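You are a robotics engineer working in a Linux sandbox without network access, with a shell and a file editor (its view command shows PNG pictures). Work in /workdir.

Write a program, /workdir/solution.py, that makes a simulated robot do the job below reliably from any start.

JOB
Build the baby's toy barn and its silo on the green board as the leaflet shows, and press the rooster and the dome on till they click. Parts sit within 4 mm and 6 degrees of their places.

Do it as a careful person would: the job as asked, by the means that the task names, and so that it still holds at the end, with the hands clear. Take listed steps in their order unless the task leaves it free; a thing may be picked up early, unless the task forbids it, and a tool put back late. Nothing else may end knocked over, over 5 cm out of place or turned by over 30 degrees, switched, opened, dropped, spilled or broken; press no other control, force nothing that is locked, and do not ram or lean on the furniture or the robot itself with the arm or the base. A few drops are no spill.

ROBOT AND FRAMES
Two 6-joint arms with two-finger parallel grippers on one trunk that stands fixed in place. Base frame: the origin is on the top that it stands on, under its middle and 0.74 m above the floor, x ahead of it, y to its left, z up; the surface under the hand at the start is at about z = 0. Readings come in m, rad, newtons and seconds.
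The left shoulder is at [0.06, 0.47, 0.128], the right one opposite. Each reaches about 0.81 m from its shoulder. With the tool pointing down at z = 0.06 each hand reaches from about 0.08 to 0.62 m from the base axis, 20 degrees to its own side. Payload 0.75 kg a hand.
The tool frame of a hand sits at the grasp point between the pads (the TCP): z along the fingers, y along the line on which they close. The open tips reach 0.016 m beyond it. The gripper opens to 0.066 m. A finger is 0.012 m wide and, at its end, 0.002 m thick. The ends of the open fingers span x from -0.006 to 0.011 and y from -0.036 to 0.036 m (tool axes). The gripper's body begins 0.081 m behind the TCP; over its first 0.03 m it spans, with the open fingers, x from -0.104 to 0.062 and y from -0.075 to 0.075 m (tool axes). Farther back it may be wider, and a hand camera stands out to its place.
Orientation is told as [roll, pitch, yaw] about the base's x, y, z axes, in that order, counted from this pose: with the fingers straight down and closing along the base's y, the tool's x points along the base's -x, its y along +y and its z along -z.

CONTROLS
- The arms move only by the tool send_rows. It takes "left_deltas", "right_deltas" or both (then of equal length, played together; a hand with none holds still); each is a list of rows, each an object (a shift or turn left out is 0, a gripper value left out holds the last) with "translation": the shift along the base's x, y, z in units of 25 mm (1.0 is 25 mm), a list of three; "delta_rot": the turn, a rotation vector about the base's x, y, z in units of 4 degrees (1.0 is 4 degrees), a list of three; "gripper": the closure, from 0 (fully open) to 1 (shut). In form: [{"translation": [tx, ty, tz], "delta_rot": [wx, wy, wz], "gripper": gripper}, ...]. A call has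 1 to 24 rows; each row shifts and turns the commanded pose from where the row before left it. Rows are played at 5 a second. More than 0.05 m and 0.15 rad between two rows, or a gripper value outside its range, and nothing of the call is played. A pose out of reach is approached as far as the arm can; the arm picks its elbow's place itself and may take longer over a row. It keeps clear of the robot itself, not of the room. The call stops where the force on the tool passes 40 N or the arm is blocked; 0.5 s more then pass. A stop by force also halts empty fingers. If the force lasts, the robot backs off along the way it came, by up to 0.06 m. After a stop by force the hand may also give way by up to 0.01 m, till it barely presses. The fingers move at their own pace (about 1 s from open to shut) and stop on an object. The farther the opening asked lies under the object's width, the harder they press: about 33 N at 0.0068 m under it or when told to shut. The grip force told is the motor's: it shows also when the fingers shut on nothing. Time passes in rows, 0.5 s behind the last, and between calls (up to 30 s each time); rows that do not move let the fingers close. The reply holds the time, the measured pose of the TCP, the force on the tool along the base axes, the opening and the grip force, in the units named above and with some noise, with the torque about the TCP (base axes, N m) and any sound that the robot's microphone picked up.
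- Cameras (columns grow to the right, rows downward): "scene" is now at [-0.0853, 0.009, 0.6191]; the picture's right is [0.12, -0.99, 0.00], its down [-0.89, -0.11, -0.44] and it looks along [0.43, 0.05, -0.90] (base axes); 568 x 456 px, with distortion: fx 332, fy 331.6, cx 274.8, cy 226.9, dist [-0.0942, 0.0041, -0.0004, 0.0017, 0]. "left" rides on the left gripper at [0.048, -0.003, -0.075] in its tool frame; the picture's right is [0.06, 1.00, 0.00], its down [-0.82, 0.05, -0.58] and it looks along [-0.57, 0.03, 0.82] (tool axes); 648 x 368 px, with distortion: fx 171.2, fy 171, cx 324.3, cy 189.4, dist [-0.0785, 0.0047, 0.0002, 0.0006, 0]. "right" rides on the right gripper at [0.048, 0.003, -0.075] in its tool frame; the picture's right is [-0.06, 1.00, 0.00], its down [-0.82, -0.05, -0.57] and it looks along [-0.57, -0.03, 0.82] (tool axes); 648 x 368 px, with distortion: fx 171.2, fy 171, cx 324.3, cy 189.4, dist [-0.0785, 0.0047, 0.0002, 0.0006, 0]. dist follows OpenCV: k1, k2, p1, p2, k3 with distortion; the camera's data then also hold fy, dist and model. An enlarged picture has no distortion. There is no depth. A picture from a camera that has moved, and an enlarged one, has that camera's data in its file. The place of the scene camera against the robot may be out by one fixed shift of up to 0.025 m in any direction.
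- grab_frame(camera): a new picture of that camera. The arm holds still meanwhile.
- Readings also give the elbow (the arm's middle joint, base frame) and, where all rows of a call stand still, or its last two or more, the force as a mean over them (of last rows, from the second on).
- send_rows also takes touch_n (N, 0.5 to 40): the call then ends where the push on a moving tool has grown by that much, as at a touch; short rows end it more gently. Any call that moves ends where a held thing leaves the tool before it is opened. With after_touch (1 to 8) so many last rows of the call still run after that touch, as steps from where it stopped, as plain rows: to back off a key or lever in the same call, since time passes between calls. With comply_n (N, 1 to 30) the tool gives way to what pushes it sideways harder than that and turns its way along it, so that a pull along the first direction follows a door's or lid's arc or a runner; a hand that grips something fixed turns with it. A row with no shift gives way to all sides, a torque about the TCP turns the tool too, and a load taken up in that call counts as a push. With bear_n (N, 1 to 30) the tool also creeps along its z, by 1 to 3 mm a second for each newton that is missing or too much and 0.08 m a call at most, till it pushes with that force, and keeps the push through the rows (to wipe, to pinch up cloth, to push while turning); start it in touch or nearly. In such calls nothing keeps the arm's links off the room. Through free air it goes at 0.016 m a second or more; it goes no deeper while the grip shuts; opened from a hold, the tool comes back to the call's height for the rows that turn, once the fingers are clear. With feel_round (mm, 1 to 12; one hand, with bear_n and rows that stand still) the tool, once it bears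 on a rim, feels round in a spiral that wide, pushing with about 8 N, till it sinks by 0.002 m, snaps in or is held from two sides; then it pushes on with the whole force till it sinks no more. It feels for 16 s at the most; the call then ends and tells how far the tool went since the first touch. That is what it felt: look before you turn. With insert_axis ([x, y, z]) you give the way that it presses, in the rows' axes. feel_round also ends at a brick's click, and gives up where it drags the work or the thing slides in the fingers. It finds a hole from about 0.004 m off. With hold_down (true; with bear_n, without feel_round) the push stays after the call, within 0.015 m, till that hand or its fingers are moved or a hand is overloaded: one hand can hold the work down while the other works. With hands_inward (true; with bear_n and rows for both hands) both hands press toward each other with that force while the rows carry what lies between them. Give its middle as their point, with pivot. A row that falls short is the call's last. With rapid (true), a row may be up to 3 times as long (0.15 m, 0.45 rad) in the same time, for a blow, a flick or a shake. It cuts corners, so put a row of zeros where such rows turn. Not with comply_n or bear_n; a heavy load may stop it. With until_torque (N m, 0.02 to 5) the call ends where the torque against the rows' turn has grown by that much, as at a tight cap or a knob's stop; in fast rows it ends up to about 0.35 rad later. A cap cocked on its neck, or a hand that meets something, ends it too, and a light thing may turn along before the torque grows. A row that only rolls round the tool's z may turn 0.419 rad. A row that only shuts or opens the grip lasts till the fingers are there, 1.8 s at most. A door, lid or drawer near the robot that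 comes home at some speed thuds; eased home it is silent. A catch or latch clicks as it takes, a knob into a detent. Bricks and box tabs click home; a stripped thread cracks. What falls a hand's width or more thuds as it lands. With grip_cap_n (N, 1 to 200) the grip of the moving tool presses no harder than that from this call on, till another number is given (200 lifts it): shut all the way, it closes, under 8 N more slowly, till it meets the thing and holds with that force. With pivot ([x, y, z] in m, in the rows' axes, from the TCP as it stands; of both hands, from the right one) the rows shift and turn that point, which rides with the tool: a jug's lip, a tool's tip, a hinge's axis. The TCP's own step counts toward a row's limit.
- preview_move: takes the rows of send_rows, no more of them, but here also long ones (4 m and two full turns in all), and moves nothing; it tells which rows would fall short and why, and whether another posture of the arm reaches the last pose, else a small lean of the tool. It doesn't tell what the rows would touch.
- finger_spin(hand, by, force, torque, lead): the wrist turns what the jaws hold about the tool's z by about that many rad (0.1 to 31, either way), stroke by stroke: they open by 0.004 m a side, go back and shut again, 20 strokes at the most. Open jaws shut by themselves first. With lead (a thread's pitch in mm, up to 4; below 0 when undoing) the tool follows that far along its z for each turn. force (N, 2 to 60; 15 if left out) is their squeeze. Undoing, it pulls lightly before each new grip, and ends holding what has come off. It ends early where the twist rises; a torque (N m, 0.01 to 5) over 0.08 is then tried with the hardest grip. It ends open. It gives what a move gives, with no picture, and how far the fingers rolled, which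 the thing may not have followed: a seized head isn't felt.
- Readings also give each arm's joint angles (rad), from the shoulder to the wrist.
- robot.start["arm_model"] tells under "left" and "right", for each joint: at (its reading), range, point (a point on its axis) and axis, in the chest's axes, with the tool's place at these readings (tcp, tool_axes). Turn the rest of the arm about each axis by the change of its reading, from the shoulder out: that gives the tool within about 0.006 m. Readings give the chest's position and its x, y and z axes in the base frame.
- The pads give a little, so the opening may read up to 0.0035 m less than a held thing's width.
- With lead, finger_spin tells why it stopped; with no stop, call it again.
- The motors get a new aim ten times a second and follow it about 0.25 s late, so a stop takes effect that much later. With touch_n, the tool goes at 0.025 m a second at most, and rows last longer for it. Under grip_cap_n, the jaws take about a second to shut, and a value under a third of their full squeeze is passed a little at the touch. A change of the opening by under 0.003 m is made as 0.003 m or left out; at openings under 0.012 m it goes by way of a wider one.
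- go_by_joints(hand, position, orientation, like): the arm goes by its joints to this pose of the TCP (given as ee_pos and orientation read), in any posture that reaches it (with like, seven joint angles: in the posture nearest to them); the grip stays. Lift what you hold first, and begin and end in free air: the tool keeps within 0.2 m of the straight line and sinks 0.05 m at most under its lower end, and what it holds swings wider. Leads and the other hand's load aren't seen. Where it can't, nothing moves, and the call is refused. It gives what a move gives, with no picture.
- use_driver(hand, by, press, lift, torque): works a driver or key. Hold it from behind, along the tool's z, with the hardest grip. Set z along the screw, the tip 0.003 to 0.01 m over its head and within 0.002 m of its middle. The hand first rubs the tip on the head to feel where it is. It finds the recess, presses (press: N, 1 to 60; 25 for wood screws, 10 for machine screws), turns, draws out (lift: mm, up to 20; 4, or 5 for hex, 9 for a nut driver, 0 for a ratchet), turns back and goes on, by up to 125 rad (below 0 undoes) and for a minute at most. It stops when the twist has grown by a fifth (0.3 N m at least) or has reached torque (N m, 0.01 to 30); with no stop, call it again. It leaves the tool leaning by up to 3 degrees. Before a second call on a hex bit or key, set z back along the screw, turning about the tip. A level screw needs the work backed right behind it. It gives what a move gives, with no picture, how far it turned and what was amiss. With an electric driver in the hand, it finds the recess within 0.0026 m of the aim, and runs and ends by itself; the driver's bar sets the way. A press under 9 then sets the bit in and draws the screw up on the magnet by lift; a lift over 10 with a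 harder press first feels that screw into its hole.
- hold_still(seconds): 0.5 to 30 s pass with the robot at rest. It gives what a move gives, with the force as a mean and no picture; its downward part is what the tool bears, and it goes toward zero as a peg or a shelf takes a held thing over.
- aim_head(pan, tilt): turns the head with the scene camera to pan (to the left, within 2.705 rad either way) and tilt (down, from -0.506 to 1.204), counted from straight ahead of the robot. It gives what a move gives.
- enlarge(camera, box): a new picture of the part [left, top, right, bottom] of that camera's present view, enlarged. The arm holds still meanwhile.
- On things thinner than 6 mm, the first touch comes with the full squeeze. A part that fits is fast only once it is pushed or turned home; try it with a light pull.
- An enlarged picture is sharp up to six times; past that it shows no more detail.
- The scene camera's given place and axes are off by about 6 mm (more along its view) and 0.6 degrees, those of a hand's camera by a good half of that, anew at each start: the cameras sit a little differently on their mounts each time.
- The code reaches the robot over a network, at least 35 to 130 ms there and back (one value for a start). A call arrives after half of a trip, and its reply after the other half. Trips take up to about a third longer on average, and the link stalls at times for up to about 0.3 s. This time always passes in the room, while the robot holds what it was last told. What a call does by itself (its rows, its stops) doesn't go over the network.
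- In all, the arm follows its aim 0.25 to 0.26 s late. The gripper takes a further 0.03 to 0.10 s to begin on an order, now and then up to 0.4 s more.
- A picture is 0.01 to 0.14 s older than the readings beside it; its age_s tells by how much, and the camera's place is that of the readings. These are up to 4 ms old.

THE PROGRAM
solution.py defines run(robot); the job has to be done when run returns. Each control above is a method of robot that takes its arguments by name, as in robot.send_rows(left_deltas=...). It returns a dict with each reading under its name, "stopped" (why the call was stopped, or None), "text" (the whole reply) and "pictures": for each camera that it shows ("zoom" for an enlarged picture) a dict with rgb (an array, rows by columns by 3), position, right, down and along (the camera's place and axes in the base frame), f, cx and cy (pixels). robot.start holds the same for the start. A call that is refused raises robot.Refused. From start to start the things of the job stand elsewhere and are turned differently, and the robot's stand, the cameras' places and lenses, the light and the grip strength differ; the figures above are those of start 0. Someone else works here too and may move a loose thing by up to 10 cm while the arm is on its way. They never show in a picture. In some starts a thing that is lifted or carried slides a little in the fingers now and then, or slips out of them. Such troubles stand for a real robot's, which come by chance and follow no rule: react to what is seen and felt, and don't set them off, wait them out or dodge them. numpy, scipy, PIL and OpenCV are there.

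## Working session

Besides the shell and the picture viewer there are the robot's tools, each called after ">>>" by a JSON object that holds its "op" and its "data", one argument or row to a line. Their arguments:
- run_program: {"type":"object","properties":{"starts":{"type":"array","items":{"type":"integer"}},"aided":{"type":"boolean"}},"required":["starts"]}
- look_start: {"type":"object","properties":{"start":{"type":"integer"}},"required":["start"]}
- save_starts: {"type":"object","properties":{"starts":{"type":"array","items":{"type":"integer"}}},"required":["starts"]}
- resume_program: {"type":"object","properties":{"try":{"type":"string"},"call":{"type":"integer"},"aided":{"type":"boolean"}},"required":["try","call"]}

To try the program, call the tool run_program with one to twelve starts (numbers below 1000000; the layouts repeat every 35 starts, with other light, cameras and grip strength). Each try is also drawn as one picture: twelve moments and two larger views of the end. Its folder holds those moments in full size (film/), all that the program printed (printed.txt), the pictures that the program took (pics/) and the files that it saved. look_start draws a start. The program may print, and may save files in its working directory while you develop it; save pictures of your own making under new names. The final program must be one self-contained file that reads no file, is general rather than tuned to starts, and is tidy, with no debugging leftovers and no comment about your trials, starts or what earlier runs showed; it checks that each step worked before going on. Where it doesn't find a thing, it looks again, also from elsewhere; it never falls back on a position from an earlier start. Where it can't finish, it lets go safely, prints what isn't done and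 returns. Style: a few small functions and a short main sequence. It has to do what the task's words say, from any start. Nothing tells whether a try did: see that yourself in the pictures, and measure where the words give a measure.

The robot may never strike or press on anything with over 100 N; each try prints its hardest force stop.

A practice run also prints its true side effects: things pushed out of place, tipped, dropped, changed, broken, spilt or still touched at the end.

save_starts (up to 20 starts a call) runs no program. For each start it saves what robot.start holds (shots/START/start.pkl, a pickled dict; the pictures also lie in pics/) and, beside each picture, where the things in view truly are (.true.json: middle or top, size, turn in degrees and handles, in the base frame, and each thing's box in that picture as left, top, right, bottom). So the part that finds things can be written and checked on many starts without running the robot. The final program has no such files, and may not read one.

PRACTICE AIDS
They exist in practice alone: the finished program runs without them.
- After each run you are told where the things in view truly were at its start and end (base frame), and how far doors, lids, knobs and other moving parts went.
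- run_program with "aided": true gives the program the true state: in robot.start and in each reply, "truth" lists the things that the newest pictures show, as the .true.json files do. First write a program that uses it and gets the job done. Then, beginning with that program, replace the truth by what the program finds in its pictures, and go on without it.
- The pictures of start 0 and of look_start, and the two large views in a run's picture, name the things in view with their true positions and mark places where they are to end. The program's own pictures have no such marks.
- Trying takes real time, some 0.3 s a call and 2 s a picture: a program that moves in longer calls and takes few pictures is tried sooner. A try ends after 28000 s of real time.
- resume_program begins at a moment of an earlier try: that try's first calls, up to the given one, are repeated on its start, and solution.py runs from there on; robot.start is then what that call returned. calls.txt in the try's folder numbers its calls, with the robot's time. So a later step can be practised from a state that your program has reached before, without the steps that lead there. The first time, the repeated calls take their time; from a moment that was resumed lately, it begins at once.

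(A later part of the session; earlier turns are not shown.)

```bash
cd /workdir; cat dev/p4_arm.py dev/p5_plan.py
```

```text
# ---------------------------------------------------------------- the arms

UPPER, CRANK, FORE, HAND = np.hypot(0.05955, 0.3), np.arctan2(0.05955, 0.3), 0.3, 0.19974
LIMITS = np.array([[-2.0, -1.75, CRANK + 0.15, -2.95, 0.2, -2.97], [2.0, 1.17, 3.03, 2.95, 2.14, 2.97]])
DOWN, SHOULDER, OPEN = pose(axes=np.diag([-1.0, 1, -1])), np.eye(6)[1], 66 * MM
GIVE = np.array([3, 3.8, 2.2, 9, 7, 10]) / 1000        # how far each joint yields, in rad per N m
HAND_BOXES = ((-36, -76, -116), (36, 76, -81)), ((-114, -26, -142), (-30, 26, -90)), ((-36, -38, -235), (36, 38, -110))


class Mishap(Exception):
    """A step went wrong."""


def links(q):
    """Elbow, wrist and tool pose, from the shoulder, at these joint angles."""
    q = np.moveaxis(q, -1, 0)
    waist = about(Z, q[0])
    elbow = UPPER * (waist @ about(Y, q[1] + CRANK))[..., :3, 2]
    fore = waist @ about(Y, q[1] + q[2])
    wrist = elbow + FORE * fore[..., :3, 2]
    axes = (fore @ about(Z, q[3]) @ about(Y, q[4]) @ about(Z, q[5]))[..., :3, :3]
    return elbow, wrist, pose(wrist + HAND * axes[..., 2], axes)


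def angles(T):
    """The joint angles, elbow up, for tool poses from the shoulder; an arm that falls short is straight."""
    x, y, z = np.moveaxis(T[..., :3, 3] - HAND * T[..., :3, 2], -1, 0)
    waist = np.arctan2(y, x)
    bend = np.arccos(np.clip((x * x + y * y + z * z - UPPER ** 2 - FORE ** 2) / (2 * UPPER * FORE), -1, 1))
    lean = np.arctan2(np.hypot(x, y), z) - np.arctan2(FORE * np.sin(bend), UPPER + FORE * np.cos(bend))
    M = about(Y, -lean - bend) @ about(Z, -waist) @ T
    return np.stack([waist, lean - CRANK, bend + CRANK, np.arctan2(M[..., 1, 2], M[..., 0, 2]),
                     np.arccos(np.clip(M[..., 2, 2], -1, 1)), np.arctan2(M[..., 2, 1], -M[..., 2, 0])], -1)


def loads(q):
    """Roughly the torque (N m) that the arm's own weight puts on each joint."""
    q = np.moveaxis(q, -1, 0)
    up, across = np.cos(q[1] + q[2]), np.sin(q[1] + q[2])
    wrist = 0.88 * (across * np.cos(q[4]) + up * np.cos(q[3]) * np.sin(q[4]))
    roll = -0.88 * across * np.sin(q[3]) * np.sin(q[4])
    pitch = 0.88 * (up * np.sin(q[4]) + across * np.cos(q[3]) * np.cos(q[4]))
    elbow = 3.75 * across + wrist
    return np.stack([0 * elbow, 6.15 * np.sin(q[1] + CRANK) + elbow, elbow, roll, pitch, 0 * elbow], -1)


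def lag(q, ways):
    """By how much the command has to lead joints that move these ways (-1 to 1), for friction and weight."""
    torques = loads(q)
    friction = [2.9, 0, 0, 2.2, 4.6, 3.3] + abs(torques) * [0, 2.8, 1.75, 0, 0, 0]
    return (ways * friction - torques * [0, 3.2, 1.9, 9, 6.5, 0]) / 1000


def hand_balls(*openings):
    """Balls (x, y, z, radius) that fill the gripper at each of these openings, in the tool's axes."""
    finger = [(x, 24, -62, 19) for x in (-8, 11)]
    for z in (15, 10, 4, -4, -14, -27, -42):
        share = (16 - z) / 61
        radius = 1 + 11 * share
        finger += [(x, 5 * share + radius, z, radius)
                   for x in np.linspace(-2.1 - 22 * share + radius, 7.8 + 14 * share - radius, 3)]
    finger = np.vstack([np.array(finger) * MM + [0, opening / 2, 0, 0] for opening in openings])
    body = [(x, y, -96, 21) for x in (-14, 14) for y in (-56, -28, 0, 28, 56)]
    body += [(0, 0, -128, 40), (0, 0, -165, 35), (-84, 0, -116, 32), (-48, 0, -120, 26), (50, 0, -80, 15)]
    return np.vstack([finger, finger * [1, -1, 1, 1], np.array(body) * MM])


def solid(*boxes):
    shape = Shape()
    for low, high in boxes:
        shape.block(box(low, high))
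    return shape


def camera_pose(picture):
    axes = np.c_[picture["right"], picture["down"], picture["along"]]
    return pose(picture["position"], Rotation.from_matrix(axes).as_matrix())


class Arm:
    """One arm: its readings, its command, and what has been learnt of where its hand truly is."""

    def __init__(self, robot, name):
        self.robot, self.name, self.side = robot, name, 1 if name == "left" else -1
        self.shoulder = pose((0.06, 0.47 * self.side, 0.128))
        self.home = np.array([0.15 * self.side, -0.6, 1.75, 0, 1.8, 0])
        self.hand = Frame(np.eye(4), shape=solid(*HAND_BOXES))
        self.fingers = [Frame(np.eye(4), self.hand, finger_shape(side)) for side in (1, -1)]
        self.forearm = Frame(np.eye(4), shape=solid(((-42, -36, -330), (42, 36, 35))))
        self.upper = Frame(np.eye(4), shape=solid(((-45, -45, -55), (45, 45, 320))))
        self.errors = np.zeros(20)      # of the base (6), the joints (6), their sag (2) and the tool (6)
        self.doubt = block_diag(spread((14, 14, 4), 0.3), 0.03 ** 2 * np.eye(6), 0.002 ** 2 * np.eye(2), spread(1.5, 0.6))
        self.held, self.pinch, self.heard, self.bias = None, 0.0, "", np.zeros(6)
        self.skew = np.zeros(6)         # from the tool's reading to what the camera's data tell, which is steadier
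        self.read(robot.start)
        self.mount = inverse(self.shoulder @ links(self.joints)[2]) @ camera_pose(robot.start["pictures"][name])
        self.camera = Frame(self.mount.copy(), self.hand)

    # -- where the hand is

    def base(self, errors):
        return moved(self.shoulder, errors[:6])

    def slack(self, q, errors):
        return errors[6:12] + (loads(q) - [0, 6, 3.5, 0, 0, 0]) * np.r_[0, errors[12:14], 0, 0, 0]

    def pose_at(self, q, errors=None):
        e = self.errors if errors is None else errors
        return self.base(e) @ links(q + self.slack(q, e))[2] @ moved(np.eye(4), e[14:])

    def joints_for(self, T):
        e = self.errors
        q = angles(inverse(self.base(e)) @ T @ inverse(moved(np.eye(4), e[14:])))
        return q - self.slack(q, e)

    def balls(self, q, *openings):
        """Balls that fill the arm at these joint angles: their middles and their radii."""
        elbow, wrist, tool = links(q + self.slack(q, self.errors))
        hand, shares = hand_balls(*openings), np.linspace(0, 1, 7)[:, None]
        middles = np.concatenate([carry(tool, hand[:, :3]), elbow[..., None, :] * shares[4:],
                                  elbow[..., None, :] * (1 - shares) + wrist[..., None, :] * shares], -2)
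        return carry(self.base(self.errors), middles), np.r_[hand[:, 3], np.full(10, 42 * MM)]

    def note(self, told):
        """Takes in a reading of the tool's pose. The hand's place grows less sure as it travels."""
        q = angles(inverse(self.shoulder) @ told)
        way = np.abs(q - getattr(self, "joints", q)).max()
        self.doubt[14:, 14:] += spread(0.6, 0.2) * min(way, 1)
        self.joints, self.hand.T = q, self.pose_at(q)
        self.forearm.T = pose(carry(self.hand.T, -HAND * Z)) @ about(Z, q[0]) @ about(Y, q[1] + q[2])
        self.upper.T = self.shoulder @ about(Z, q[0]) @ about(Y, q[1] + CRANK / 2)

    def note_camera(self, picture):
        self.skew = gap(camera_pose(picture) @ inverse(self.mount), self.told)
        self.note(moved(self.told, self.skew))

    def read(self, reply):
        axes = Rotation.from_euler("xyz", reply[self.name + "_orientation"]).as_matrix()
        self.told = pose(reply[self.name + "_ee_pos"], axes) @ DOWN
        self.note(moved(self.told, self.skew))
        self.width, self.force = reply[self.name + "_width"], np.array(reply[self.name + "_contact_force"])
        self.heard += reply["text"]
        for side, finger in zip((1, -1), self.fingers):
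            finger.T = pose(side * self.width / 2 * Y)

    def hand_doubt(self):
        """The uncertainty of the hand's pose, and how that pose follows the arm's errors."""
        T = self.pose_at(self.joints)
        slopes = np.array([gap(self.pose_at(self.joints, self.errors + 1e-5 * e), T) for e in np.eye(20)]).T * 1e5
        return slopes @ self.doubt @ slopes.T, slopes

    def learn(self, left):
        """Corrects the arm's errors by the hand's pose as it was fitted, with the uncertainty that is left."""
        before, slopes = self.hand_doubt()
        gain = self.doubt @ slopes.T @ np.linalg.inv(before)
        self.errors = self.errors + gain @ gap(self.hand.T, self.pose_at(self.joints))
        self.doubt = self.doubt - gain @ (before - left) @ gain.T
        self.doubt[14:, 14:] += spread(0.3, 0.1)
        self.hand.T = self.pose_at(self.joints)

    # -- moving

    def sync(self):
        """Makes sure of the commanded pose, by giving it anew."""
        self.aim = self.joints + lag(self.joints, 0)
        self.command = self.shoulder @ links(self.aim)[2]
        turns = Rotation.from_matrix((self.command @ DOWN)[:3, :3]).as_euler("xyz")
        self.read(self.robot.go_by_joints(hand=self.name, position=list(self.command[:3, 3]), orientation=list(turns)))

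    def send(self, aims, opening=None):
        """Commands these joint angles in turn, a row or as many as it takes for each."""
        rows = []
        for aim in aims:
            T = self.shoulder @ links(aim)[2]
            step = gap(T, self.command)
            count = 1 + int(max(np.linalg.norm(step[:3]) / 0.049, np.linalg.norm(step[3:]) / 0.149))
            step = step / count
            rows += [{"translation": list(step[:3] / 0.025), "delta_rot": list(step[3:] / (4 * DEG))}] * count
            self.aim, self.command = aim, T
        if opening is not None:
            rows[0] = dict(rows[0], gripper=float(np.clip(1 - opening / OPEN, 0, 1)))
        for first in range(0, len(rows), 24):
            reply = self.robot.send_rows(**{self.name + "_deltas": rows[first:first + 24]})
            self.read(reply)
            if reply["stopped"]:
                self.aim, self.command = self.joints, moved(self.told, self.skew)
                raise Mishap(f"the {self.name} arm was stopped: {reply['stopped']}")

    def follow(self, waypoints, pace, opening=None):
        """Goes through joint angles at about this many metres a row, easing in and out."""
        path = np.vstack([self.joints, waypoints])
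        fine = np.concatenate([np.linspace(a, b, 8, endpoint=False) for a, b in zip(path, path[1:])] + [path[-1:]])
        poses = links(fine)[2]
        steps = np.array([gap(b, a) for a, b in zip(poses, poses[1:])])
        way = np.r_[0, np.cumsum(np.linalg.norm(steps.reshape(-1, 2, 3), axis=2).dot(np.diag([1, 0.27])).max(1))]
        count = int(way[-1] / pace) + 1
        marks = np.cumsum([0, 0.5] + [1] * (count - 1) + [0.35, 0.15])
        path = np.array([np.interp(marks / marks[-1] * way[-1], way, q) for q in fine.T]).T
        ways = np.tanh((path[1:] - path[np.maximum(np.arange(len(path) - 1) - 2, 0)]) / 0.003)
        self.send(path[1:] + lag(path[1:], ways) + self.bias, opening)
        self.bias = 0.7 * self.bias + 0.4 * np.clip(path[-1] - self.joints, -0.015, 0.015)

    def slide(self, goal, pace=12 * MM, opening=None):
        """Moves the hand straight to a pose."""
        start = self.hand.T
        poses = np.array([moved(start, share * gap(goal, start)) for share in np.linspace(0.2, 1, 5)])
        self.follow(self.joints_for(poses), pace, opening)

    def settle(self, goal, frame, shift, angle, tries=16):
        """Nudges the joints, a pulse at a time, till a frame on the hand is this near (mm, degrees) to a pose."""
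        weights = np.linalg.inv(np.sqrt(spread(shift, angle))) @ block_diag(goal[:3, :3].T, goal[:3, :3].T)
        for _ in range(tries):
            miss = weights @ gap(goal, frame.world)
            ride = inverse(self.hand.T) @ frame.world
            slopes = weights @ np.array([gap(self.pose_at(self.joints + 1e-4 * e) @ ride, frame.world)
                                         for e in np.eye(6)]).T * 1e4
            step = np.linalg.solve(slopes.T @ slopes + np.diag([9, 9, 9, 4, 4, 2]) * 1e4, slopes.T @ miss)
            if abs(slopes @ step).max() < 1:
                break
            q = self.joints + step
            pulse = lag(q, np.tanh(step / 0.0008)) + np.clip(0.7 * step, -0.006, 0.006)
            self.send(q + self.bias + [pulse, lag(q, 0)])
            self.bias += 0.3 * np.clip(q - self.joints, -0.01, 0.01)

    def grasp_for(self, frame, T):
        """The pose of the hand at which a frame on it has this pose."""
        return T @ inverse(frame.world) @ self.hand.T

    def arc(self, q, height):
        """The joint angles at which the shoulder alone has raised the hand by this much from q."""
        return q - SHOULDER * height / np.hypot(*links(q)[2][:2, 3])

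    def sink(self, depth):
        """Lowers the hand by the shoulder alone, which leaves the other joints as they were set."""
        q, aim = self.joints, self.aim.copy()
        aim[1] = (q + lag(q, 1))[1] + self.bias[1]
        self.send([aim + self.arc(q, -share * depth) - q for share in (0.3, 0.7, 1, 1)])

    def push(self, frame, goal, force):
        """Leads a frame on the hand to a pose, and beyond it by what makes it press straight down with a force."""
        q, ride = self.joints_for(self.grasp_for(frame, goal)), inverse(self.hand.T) @ frame.world
        drops = np.array([(goal - self.pose_at(q + 1e-4 * e) @ ride)[2, 3] for e in np.eye(6)]) * 1e4
        self.send([q + lag(q, np.tanh(drops / 0.1)) + self.bias + GIVE * drops * force] * 2)

    def grip(self, opening):
        self.send([self.aim] * 3, opening)


# ---------------------------------------------------------------- planning

BACK = 55 * MM                          # how far along the fingers a hand comes in and draws back
LIFTS = np.array([15, 30, 45]) * MM     # a part is lifted straight up through these heights
DETOUR = 2.0                            # how awkward it is in itself to change hands

# One carry of a part: who takes it and how, and the spot where it then rests on the table, if any.
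Leg = namedtuple("Leg", "cost part arm grasp width spot")
price = attrgetter("cost")


def hold(x, z, facing, lean, depth):
    """The tool's pose on a part: the point (x, 0, z) lies between the pads, this far from the fingers' ends."""
    pad = pose(np.array([-2.5, 0, depth - 16]) * MM)
    return pose(np.array([x, 0, z]) * MM) @ about(Z, facing * DEG) @ about(Y, lean * DEG) @ DOWN @ pad


class Kind:
    """How a kind of part is handled."""

    def __init__(self, turns, entry, passes, patience, holds):
        self.turns = about(Z, np.arange(turns) * 2 * np.pi / turns)     # the turns that leave it as it was
        self.entry = entry * MM                                         # how far it slides into its place
        self.passes = passes                                            # whether it can go from hand to hand
        self.patience = patience                                        # past this cost it may rest on the table
        holds = list(holds)
        self.holds = np.array([hold(*h[:5]) for h in holds])
        self.widths = np.array([h[5] for h in holds]) * MM
        self.costs = np.array([h[6] + (h[3] / 45) ** 2 for h in holds])


def wall_kind(half):
    spots = [0, 22, -22] + ([46, -46] if half > 50 else [])
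    return Kind(2, 85, True, np.inf, ((x, 70, 0, lean, 13, 6, abs(x) / 25) for x in spots for lean in range(-72, 73, 12)))


LEANS = range(-60, 61, 12)
KINDS = {
    "post": Kind(4, 14, True, 20, ((0, z, 0, lean, 12, 20, (82 - z) / 25) for z in (82, 48) for lean in range(-96, 97, 12))),
    "window wall": wall_kind(64), "end wall": wall_kind(42), "door wall": wall_kind(64),
    "roof": Kind(2, 6, False, 3, ((0, 75, facing, lean, 8, 30, 0) for facing in (0, 90) for lean in LEANS)),
    "rooster": Kind(1, 11, True, 14, [(0, 27, facing, lean, 6, 5, 0) for facing in (0, 180) for lean in range(-84, 85, 12)] +
                    [(0, 6, facing, side * lean, 5, 18, -1) for facing in (90, -90) for side in (1, -1)
                     for lean in range(52, 125, 8)]),
    "drum": Kind(18, 108, False, 3, ((0, 34, 0, lean, 9, 50, 0) for lean in LEANS)),
    "dome": Kind(18, 12, False, 5, ((0, 8.5, 0, lean, 4.5, 52, 0) for lean in LEANS))}


def ajar(width):
    """How wide the fingers open for a part."""
    return min(width + 18 * MM, OPEN)


def clearance(middles, radii, things):
    """The least room between each set of balls and the things."""
    room = np.full(middles.shape[:-1], 0.06)
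    radii = np.broadcast_to(radii, room.shape)
    for thing in things:
        local = carry(inverse(thing.world), middles)
        corners = np.vstack(thing.shape.corners)
        near = ((local > corners.min(0) - 0.08) & (local < corners.max(0) + 0.08)).all(-1)
        for planes in thing.shape.blocks if near.any() else ():
            room[near] = np.minimum(room[near], (local[near] @ planes[:, :3].T + planes[:, 3]).max(1) - radii[near])
    return room.min(-1)


def between(first, second):
    """The least room between two sets of balls."""
    (a, r), (b, s) = first, second
    squares = (a * a).sum(-1)[..., None] + (b * b).sum(-1)[..., None, :] - 2 * a @ b.swapaxes(-1, -2)
    return (np.sqrt(np.maximum(squares, 0)) - r[:, None] - s).min((-1, -2))


def strain(arm, poses, width, things):
    """How awkward each series of tool poses is for an arm among things; infinite where it can't be done."""
    q = arm.joints_for(poses)
    spare = np.minimum(q - LIMITS[0], LIMITS[1] - q).min(-2)
    able = (spare.min(-1) > 0.03) & (np.ptp(q, axis=-2).max(-1) < 1)
    result = np.full(able.shape, np.inf)
    if able.any():
        middles, radii = arm.balls(q[able], width, ajar(width))
        heights = middles[..., 2] - radii + np.where(radii < 5 * MM, 8 * MM, 0)
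        room = np.minimum(clearance(middles, radii, things), heights.min(-1)).min(-1)
        tight = np.maximum(1 - spare[able] / [0.2, 0.2, 0.45, 0.5, 0.5, 0.25], 0)
        cost = 2 * (tight ** 2).sum(-1) + 4 * np.maximum(1 - room / (22 * MM), 0) ** 2
        result[able] = np.where(room > 3 * MM, cost, np.inf)
    return result


def visit(grasps, heights):
    """The tool poses of a visit to each grasp: along the fingers, and straight above it."""
    grasps = grasps[..., None, :, :]
    return np.concatenate([grasps @ pose(np.outer([-BACK, -BACK / 2, -BACK / 5, 0], Z)), raised(grasps, heights)], -3)


def free_holds(part):
    """Which holds leave the hand clear of the part itself."""
    kind, still = KINDS[part.name], [Frame(np.eye(4), shape=part.shape)]
    balls = [hand_balls(width + 5 * MM) for width in kind.widths]
    return np.array([clearance(carry(h, b[:, :3]), b[:, 3], still) > MM for h, b in zip(kind.holds, balls)])


def grasp_costs(arm, part, T, heights, things):
    """For each hold of a part at this pose: how awkward its best turn is, and that turn."""
    kind = KINDS[part.name]
    costs = np.full((len(kind.holds), len(kind.turns)), np.inf)
    for width in set(kind.widths):
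        chosen = (kind.widths == width) & free_holds(part)
        costs[chosen] = strain(arm, visit(T @ kind.turns @ kind.holds[chosen, None], heights), width, things)
    return costs.min(1) + kind.costs / 2, kind.turns[costs.argmin(1)]


def entry_depth(part, goal):
    """How far a part slides into this place."""
    return 0 if goal[2, 3] < 3 * MM else min(KINDS[part.name].entry, PEG_TOP - goal[2, 3] if part.name == "drum" else 1)


def entry_heights(part, goal):
    return np.linspace(0, entry_depth(part, goal) + 22 * MM, 6)[1:]


def meeting(giver, given, taker, taken, widths, things):
    """The best pose of a part in the air for it to pass from one hold to another: its awkwardness and the pose."""
    steps = pose(np.outer([-BACK, -BACK / 2, -BACK / 5, 0], Z))
    first, second = (hand_balls(ajar(width)) for width in widths)
    room = min(between((carry(a, first[:, :3]), first[:, 3]), (carry(b, second[:, :3]), second[:, 3])).min()
               for a, b in ((given @ steps, taken), (given, taken @ steps)))
    if room < 7 * MM:
        return np.inf, None
    a, b = given[:3, 2], taken[:3, 2]
    facing = Rotation.align_vectors([-Z, taker.side * Y], [unit(a + b), unit(a - b)])[0].as_matrix()
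    swings = Rotation.from_rotvec(RANDOM.normal(0, [0.25, 0.35, 0.35], (80, 3))).as_matrix()
    poses = pose(RANDOM.uniform([0.22, -0.15, 0.24], [0.42, 0.15, 0.38], (80, 3)), swings @ facing)
    poses = poses @ pose(-given[:3, 3])
    costs = sum(strain(arm, (poses @ grasp)[:, None] @ steps, width, things)
                for arm, grasp, width in zip((giver, taker), (given, taken), widths))
    costs += 1 - poses[:, 2, 2] / 2 + 4 * max(1 - room / (25 * MM), 0) ** 2
    for best in np.argsort(costs)[:6]:
        balls = [arm.balls(arm.joints_for(poses[best] @ grasp), 0) for arm, grasp in ((giver, given), (taker, taken))]
        if between(*balls) > 7 * MM:
            return costs[best], poses[best]
    return np.inf, None


def best_handover(part, giver, grasps, taker, goal, things):
    """Of the giver's grasps (cost, pose on the part, width), the best to pass the part on for its goal.

    Gives the whole cost, the grasp's number, the part's pose in the air, the taker's grasp and its width.
    """
    kind = KINDS[part.name]
    places = grasp_costs(taker, part, goal, entry_heights(part, goal), things)[0]
    pairs = sorted((cost + places[j], i, j) for i, (cost, _, _) in enumerate(grasps) for j in range(len(places)))
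    best, tried = (np.inf,), 0
    for cost, i, j in pairs:
        if cost + 0.5 >= best[0] or tried > 25:
            break
        for taken in kind.turns @ kind.holds[j]:
            if taken[:3, 2] @ grasps[i][1][:3, 2] < np.cos(50 * DEG):
                more, T = meeting(giver, grasps[i][1], taker, taken, (grasps[i][2], kind.widths[j]), things)
                tried += T is not None
                if cost + more < best[0]:
                    best = cost + more, i, T, taken, kind.widths[j]
    return best


def best_carry(arms, part, start, goal, things):
    """The best leg by which one hand carries a part from pose to pose."""
    kind, legs = KINDS[part.name], []
    for arm in arms:
        costs, turns = grasp_costs(arm, part, start, LIFTS, things)
        costs = costs + grasp_costs(arm, part, goal, entry_heights(part, goal), things)[0]
        i = costs.argmin()
        legs.append(Leg(costs[i], part, arm, turns[i] @ kind.holds[i], kind.widths[i], None))
    return min(legs, key=price)


def best_leg(arms, part, goal, things):
    """The best leg to a goal, in one hand or from hand to hand."""
    kind, legs = KINDS[part.name], [best_carry(arms, part, part.world, goal, things)]
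    for giver, taker in (arms, arms[::-1]) if kind.passes and legs[0].cost > DETOUR + 1 else ():
        costs, turns = grasp_costs(giver, part, part.world, LIFTS, things)
        grasps = list(zip(costs, turns @ kind.holds, kind.widths))
        cost, *way = best_handover(part, giver, grasps, taker, goal, things)
        if way:
            legs.append(Leg(cost + DETOUR, part, giver, *grasps[way[0]][1:], None))
    return min(legs, key=price)


def free_spots(part, things):
    """Poses on the table, clear of other things, those first that are near both arms."""
    spots = pose(RANDOM.uniform([0.08, -0.4, 0], [0.48, 0.3, 0], (400, 3))) @ about(Z, RANDOM.uniform(0, 7, 400))
    room = clearance(carry(spots, part.shape.edges[::20, :3]), 0, things)
    far = np.hypot(spots[:, 0, 3], abs(spots[:, 1, 3]) + 0.47)
    return [spots[i] for i in np.argsort(far - 3 * room) if room[i] > 30 * MM]


def best_way(arms, part, goal, things):
    """The best leg to a goal, or to a spot on the table from which the part is better taken there."""
    kind, legs = KINDS[part.name], [best_leg(arms, part, goal, things)]
    for spot in free_spots(part, things)[:24:4] if legs[0].cost > kind.patience else ():
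        more = DETOUR + best_carry(arms, part, spot, goal, things).cost
        if more < min(legs, key=price).cost:
            leg = best_leg(arms, part, spot, things)
            legs.append(leg._replace(cost=leg.cost + more, spot=spot))
    return min(legs, key=price)


def route(arm, goal, opening, things, other):
    """Joint angles by which an arm, with what it holds, keeps clear on its way to the goal."""
    load = carry(arm.held.T, arm.held.shape.edges[::7, :3]) if arm.held else np.zeros((1, 3))
    still = other.balls(other.joints, other.width)

    def room(q):
        middles, radii = arm.balls(q, opening, arm.width)
        middles = np.concatenate([middles, carry(arm.pose_at(q), load)], -2)
        radii = np.r_[radii, np.zeros(len(load))]
        return np.min([clearance(middles, radii, things), (middles[..., 2] - radii).min(-1),
                       between((middles, radii), still) - 10 * MM], axis=0)

    ends = np.array([arm.joints, goal])
    at_ends, best = room(ends), (-np.inf, None)
    for attempt in range(150):
        vias = ends + RANDOM.normal(0, 0.004 * max(attempt - 8, 0), (2, 6))
        vias[:, 1] -= RANDOM.uniform(0, min(0.06 * attempt, 0.6), 2)
        path = np.vstack([ends[0], np.clip(vias, *LIMITS), goal])
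        q = np.concatenate([np.linspace(a, b, int(abs(a - b).max() / 0.035) + 2) for a, b in zip(path, path[1:])])
        places = links(q)[2][:, None, :3, 3]
        wanted = (at_ends - 2 * MM + 0.2 * np.linalg.norm(places - places[[0, -1], 0], axis=-1)).min(1)
        spare = (room(q) - np.minimum(wanted, 35 * MM - attempt * 0.1 * MM)).min()
        best = max(best, (spare, path[1:]), key=lambda way: way[0])
        if spare >= 0:
            break
    if best[0] < -6 * MM:
        raise Mishap(f"the {arm.name} arm has no clear way")
    return best[1]
```

```bash
cd /workdir; cat dev/p6_bench.py
```

```text
# ---------------------------------------------------------------- seeing where things are

HEAD_TILT = 0.95
COLOURS = {"board": GREEN, "stand": RED, "holder": WHITE, "roof": GREY, "drum": BLUE, "dome": WHITE,
           "rooster": YELLOW, "post": WHITE, "window wall": RED, "end wall": RED, "door wall": RED}
CONTENTS = {"stand": [(name, (0, y, 8)) for name, y in
                      (("door wall", -75), ("end wall", -25), ("end wall", 25), ("window wall", 75))],
            "holder": [("post", (0, y, 5)) for y in (-84, -28, 28, 84)]}
SIDES = {"rooster": (100, -100, 0), "post": (90, 0), "drum": (0, 90), "dome": (0, 180),
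         "window wall": (90, 0), "end wall": (90, 0), "door wall": (90, 0)}


class Unfinished(Exception):
    """The job can't be carried on."""


def new_group(name):
    """A thing of this name, followed by what stands in it."""
    root = Frame(np.eye(4), None, SHAPES[name], name)
    return [root] + [Frame(pose(np.array(p) * MM), root, SHAPES[n], n) for n, p in CONTENTS.get(name, ())]


def corners_of(things, margin=0.0):
    points = np.vstack([thing.corners for thing in things])
    return np.vstack([points + margin * MM * step for step in np.vstack([np.eye(3), -np.eye(3)])])


def resting_poses(root):
    """The ways in which a thing may lie on the table."""
    tipped = about(X, np.array(SIDES.get(root.name, [0])) * DEG)
    lowest = carry(tipped, np.vstack(root.shape.corners))[..., 2].min(1)
    yaws = about(Z, np.arange(0, 180 if root.name in ("post", "roof", "drum") else 360, 10) * DEG)
    return [yaw @ T for T in raised(tipped, -lowest)
            for yaw in yaws[:1 if root.name in ("drum", "dome") and abs(T[2, 2]) > 0.9 else None]]


class Bench:
    """The robot and what it knows of the things before it."""

    def __init__(self, robot):
        self.robot, self.arms = robot, [Arm(robot, "left"), Arm(robot, "right")]
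        self.level, self.head = np.eye(4), np.eye(4)        # the head camera's error, and its pose as told
        self.things, self.board = [Frame(np.eye(4), shape=fixtures_shape())], None

    def other(self, arm):
        return self.arms[arm is self.arms[0]]

    def but(self, *parts):
        return [thing for thing in self.things if thing not in parts]

    def on(self, *frames):
        return [thing for thing in self.things if any(thing.rides_on(frame) for frame in frames)]

    def placed(self, name):
        return [thing for thing in self.on(self.board) if thing.name == name]

    def screens(self):
        """All that may hide a thing."""
        return self.things + [f for arm in self.arms for f in (arm.hand, arm.forearm, arm.upper, *arm.fingers)]

    # -- pictures

    def view(self, arm, points=None):
        """A picture by an arm's camera, or by the head's for None, enlarged round the points if they are in sight."""
        name = arm.name if arm else "scene"
        lens = self.robot.start["pictures"][name]
        size = np.array(lens["rgb"].shape[1::-1])
        low, high = np.zeros(2), size
        if points is not None:
            local = carry(inverse(arm.camera.world if arm else self.level @ self.head), points)
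            slopes = local[:, :2] / np.maximum(local[:, 2:], 0.01)
            squares = np.minimum((slopes ** 2).sum(1, keepdims=True), 5)
            pixels = slopes * (1 + squares * (lens["dist"][0] + squares * lens["dist"][1])) * lens["f"]
            pixels += [lens["cx"], lens["cy"]]
            low, high = np.maximum(pixels.min(0) - 7, 0), np.minimum(pixels.max(0) + 7, size)
            if (high - low).min() < 16:
                return None
            span = size * np.clip(((high - low) / size).max(), 1 / 6, 1)
            low = np.clip((low + high - span) / 2, 0, size - span)
            high = low + span
        picture = self.robot.enlarge(camera=name, box=[int(round(v)) for v in (*low, *high)])["pictures"]["zoom"]
        if arm:
            arm.note_camera(picture)
            return View(picture, arm.camera)
        self.head = camera_pose(picture)
        return View(picture, Frame(self.level @ self.head))

    def turn_head(self, pan):
        self.robot.aim_head(pan=pan, tilt=HEAD_TILT)
        return self.view(None)

    def look(self, arm, loose, points):
        """Fits the hand, and the loose frames (frame: covariance), to pictures of these points."""
        far, near = ([view] if view else [] for view in (self.view(None, points), self.view(arm, points)))
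        views, screens, doubt = far + near, self.screens(), arm.hand_doubt()[0]
        anchors = {frame: frame.T.copy() for frame in (arm.hand, *loose)}
        free = [frame for frame in loose if not frame.rides_on(arm.hand)]
        if free:
            search(far, self.on(free[0]), screens, free[0], loose[free[0]])
            search(near, self.on(*free), screens, arm.hand, doubt + spread(1 if far else 4, 0.2))
        for frame, prior in loose.items():
            for share in (1, 0.1) if prior[:3, :3].trace() > (3 * MM) ** 2 else (1,):
                search(views, self.on(frame), screens, frame, prior * share, rounds=5, tries=200)
        left = refine(views, self.on(*loose), screens, {arm.hand: doubt, **loose}, anchors)
        arm.learn(left[arm.hand])
        return views

    def shows(self, views, thing):
        """Whether the pictures bear out that a thing is where it is thought to be."""
        share, count = support(views, thing, self.screens())
        return share > 0.45 and count > 15

    def denies(self, views, thing):
        """Whether the pictures show the place of a thing, but not the thing."""
        share, count = support(views, thing, self.screens())
        return share < 0.35 and count > 30

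    # -- finding things

    def match(self, view, group, prior):
        """Fits a thing, with what it carries, to one picture. Gives the share of their edges that are found."""
        screens = self.screens() + [thing for thing in group if thing not in self.things]
        search([view], group, screens, group[0], prior)
        refine([view], group, screens, {group[0]: prior})
        shares, counts = np.array([support([view], thing, screens) for thing in group]).T
        return shares @ counts / (counts.sum() + 15)

    def spot(self, group, wide, arm):
        """Looks for a thing, with what it carries, in a wide picture and then closely. Tells if it is there."""
        root, tried = group[0], []
        members, colour = (group[1:], COLOURS[root.name]) if root.name in CONTENTS else ([root], COLOURS[root.name])
        known = [thing for thing in self.things[1:] if thing is not self.board]
        recipe = root, members or [root], colour if members else WOOD, resting_poses(root), known
        prior = spread((7, 7, 4 if self.board else 18), (0.6, 0.6, 6))
        for T in guesses(wide, *recipe):
            if len(tried) == 4 or any(np.linalg.norm(T[:3, 3] - place) < 0.06 for place in tried):
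                continue
            tried.append(T[:3, 3])
            root.world = T
            close, fits = self.view(arm, corners_of(group, 20)), []
            for T in guesses(close, *recipe)[:4] if close else ():
                root.world = T
                fits.append((self.match(close, group, prior), root.T))
            if fits and max(share for share, _ in fits) > 0.5:
                root.T = max(fits, key=lambda fit: fit[0])[1]
                self.things += group
                return True
        return False

    def outlooks(self):
        """Wide pictures of the table: by the head, turned this way and that, and then by the hands."""
        for pan in (0, -0.55, 0.55):
            yield self.turn_head(pan), None
        for arm in self.arms[::-1] if self.board else ():
            for x, y in ((0.08, 0.66), (0.36, 0.55), (0.42, 0.15), (0.12, 0.15)):
                for q in self.viewpoints(arm, np.array([x, y * arm.side, 0]), 0.34, 1):
                    self.travel(arm, q)
                    yield self.view(arm), arm
            self.go_home(arm)

    def find(self, groups):
        """Finds these things, each with what it carries."""
        self.things = self.but(*sum(groups, []))
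        for wide, arm in self.outlooks() if groups else ():
            groups = [group for group in groups if not self.spot(group, wide, arm)]
            if not groups:
                break
        self.turn_head(0)
        if groups:
            raise Unfinished("not found: " + ", ".join(group[0].name for group in groups))

    def find_board(self):
        """Finds the board, and by it how the head camera stands over the table."""
        group = new_group("board")
        self.find([group])
        self.board = group[0]
        flat = pose(self.board.place * [1, 1, 0]) @ about(Z, heading(self.board.world))
        self.level, self.board.T = flat @ inverse(self.board.T), flat

    def find_leaflet(self):
        """Finds the leaflet, which stands facing the robot, so as to keep clear of it."""
        leaflet, wide, fits = new_group("leaflet")[0], self.view(None), []
        for x, y in itertools.product(np.arange(0.42, 0.66, 0.07), np.arange(-0.3, 0.31, 0.1)):
            leaflet.T = pose((x, y, 0)) @ about(Z, -90 * DEG)
            for share in (1, 0.1):
                score = search([wide], [leaflet], [], leaflet, spread((30, 40, 3), (0.1, 0.1, 10)) * share, 5, 200)
            fits.append((score, leaflet.T))
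        score, leaflet.T = max(fits, key=lambda fit: fit[0])
        if score > 0.3:
            self.things.append(leaflet)

    def take_stock(self):
        """Looks at everything again, and finds what is no longer where it was."""
        moved_things, strays = [], []
        for root in [thing for thing in self.things if thing.parent is None and thing.name in COLOURS]:
            view = self.view(None, corners_of(self.on(root), 10))
            if view:
                self.match(view, self.on(root), spread((2, 2, 0.5), (0.1, 0.1, 1)))
                if self.denies([view], root):
                    moved_things.append(self.on(root))
                else:
                    strays += [thing for thing in self.on(root) if self.denies([view], thing)]
        for thing in strays:
            thing.attach(None)
        self.find(moved_things + [self.on(thing) for thing in strays])

    # -- moving about

    def travel(self, arm, q, opening=None):
        way = route(arm, q, arm.width if opening is None else opening, self.but(arm.held), self.other(arm))
        arm.follow(way, 36 * MM, opening)

    def go_home(self, arm):
        if abs(arm.joints - arm.home).max() > 0.1:
            self.travel(arm, arm.home)

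    def viewpoints(self, arm, place, distance, count):
        """Joint angles, unlike each other, from which an arm's camera looks at a place."""
        yaws, leans = RANDOM.uniform([-np.pi, -0.3], [np.pi, 0.9], (150, 2)).T
        poses = pose(place) @ about(Z, yaws) @ about(Y, -leans) @ pose(distance * Z) @ DOWN
        poses = poses @ about(Y, 0.17) @ pose(-arm.mount[:3, 3])
        costs = strain(arm, poses[:, None], OPEN, self.things) + 20 * np.maximum(0.2 - poses[:, 2, 3], 0)
        q, chosen = arm.joints_for(poses), []
        for _ in range(count):
            best = np.argmin(costs + 0.2 * abs(q[:, 5]))
            if np.isfinite(costs[best]):
                chosen.append(q[best])
                costs = costs + 3 * np.exp(-((q - q[best]) ** 2).sum(1) / 0.6)
        return sorted(chosen, key=lambda joints: joints[5])

    def calibrate(self, arm):
        """Learns how the camera sits on the hand, by the fingertips, and the arm's errors, by the board."""
        views, prior = [self.view(arm, carry(arm.hand.T, box((-8, -42, -14), (16, 42, 20)) * MM))], spread(4, 0.01)
        search(views, arm.fingers, [], arm.camera, prior)
        refine(views, arm.fingers, [], {arm.camera: prior})
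        for q in self.viewpoints(arm, self.board.place, 0.32, 4):
            self.travel(arm, q)
            self.look(arm, {self.board: spread(0.5, 0.1)}, self.board.corners)
        self.go_home(arm)
```

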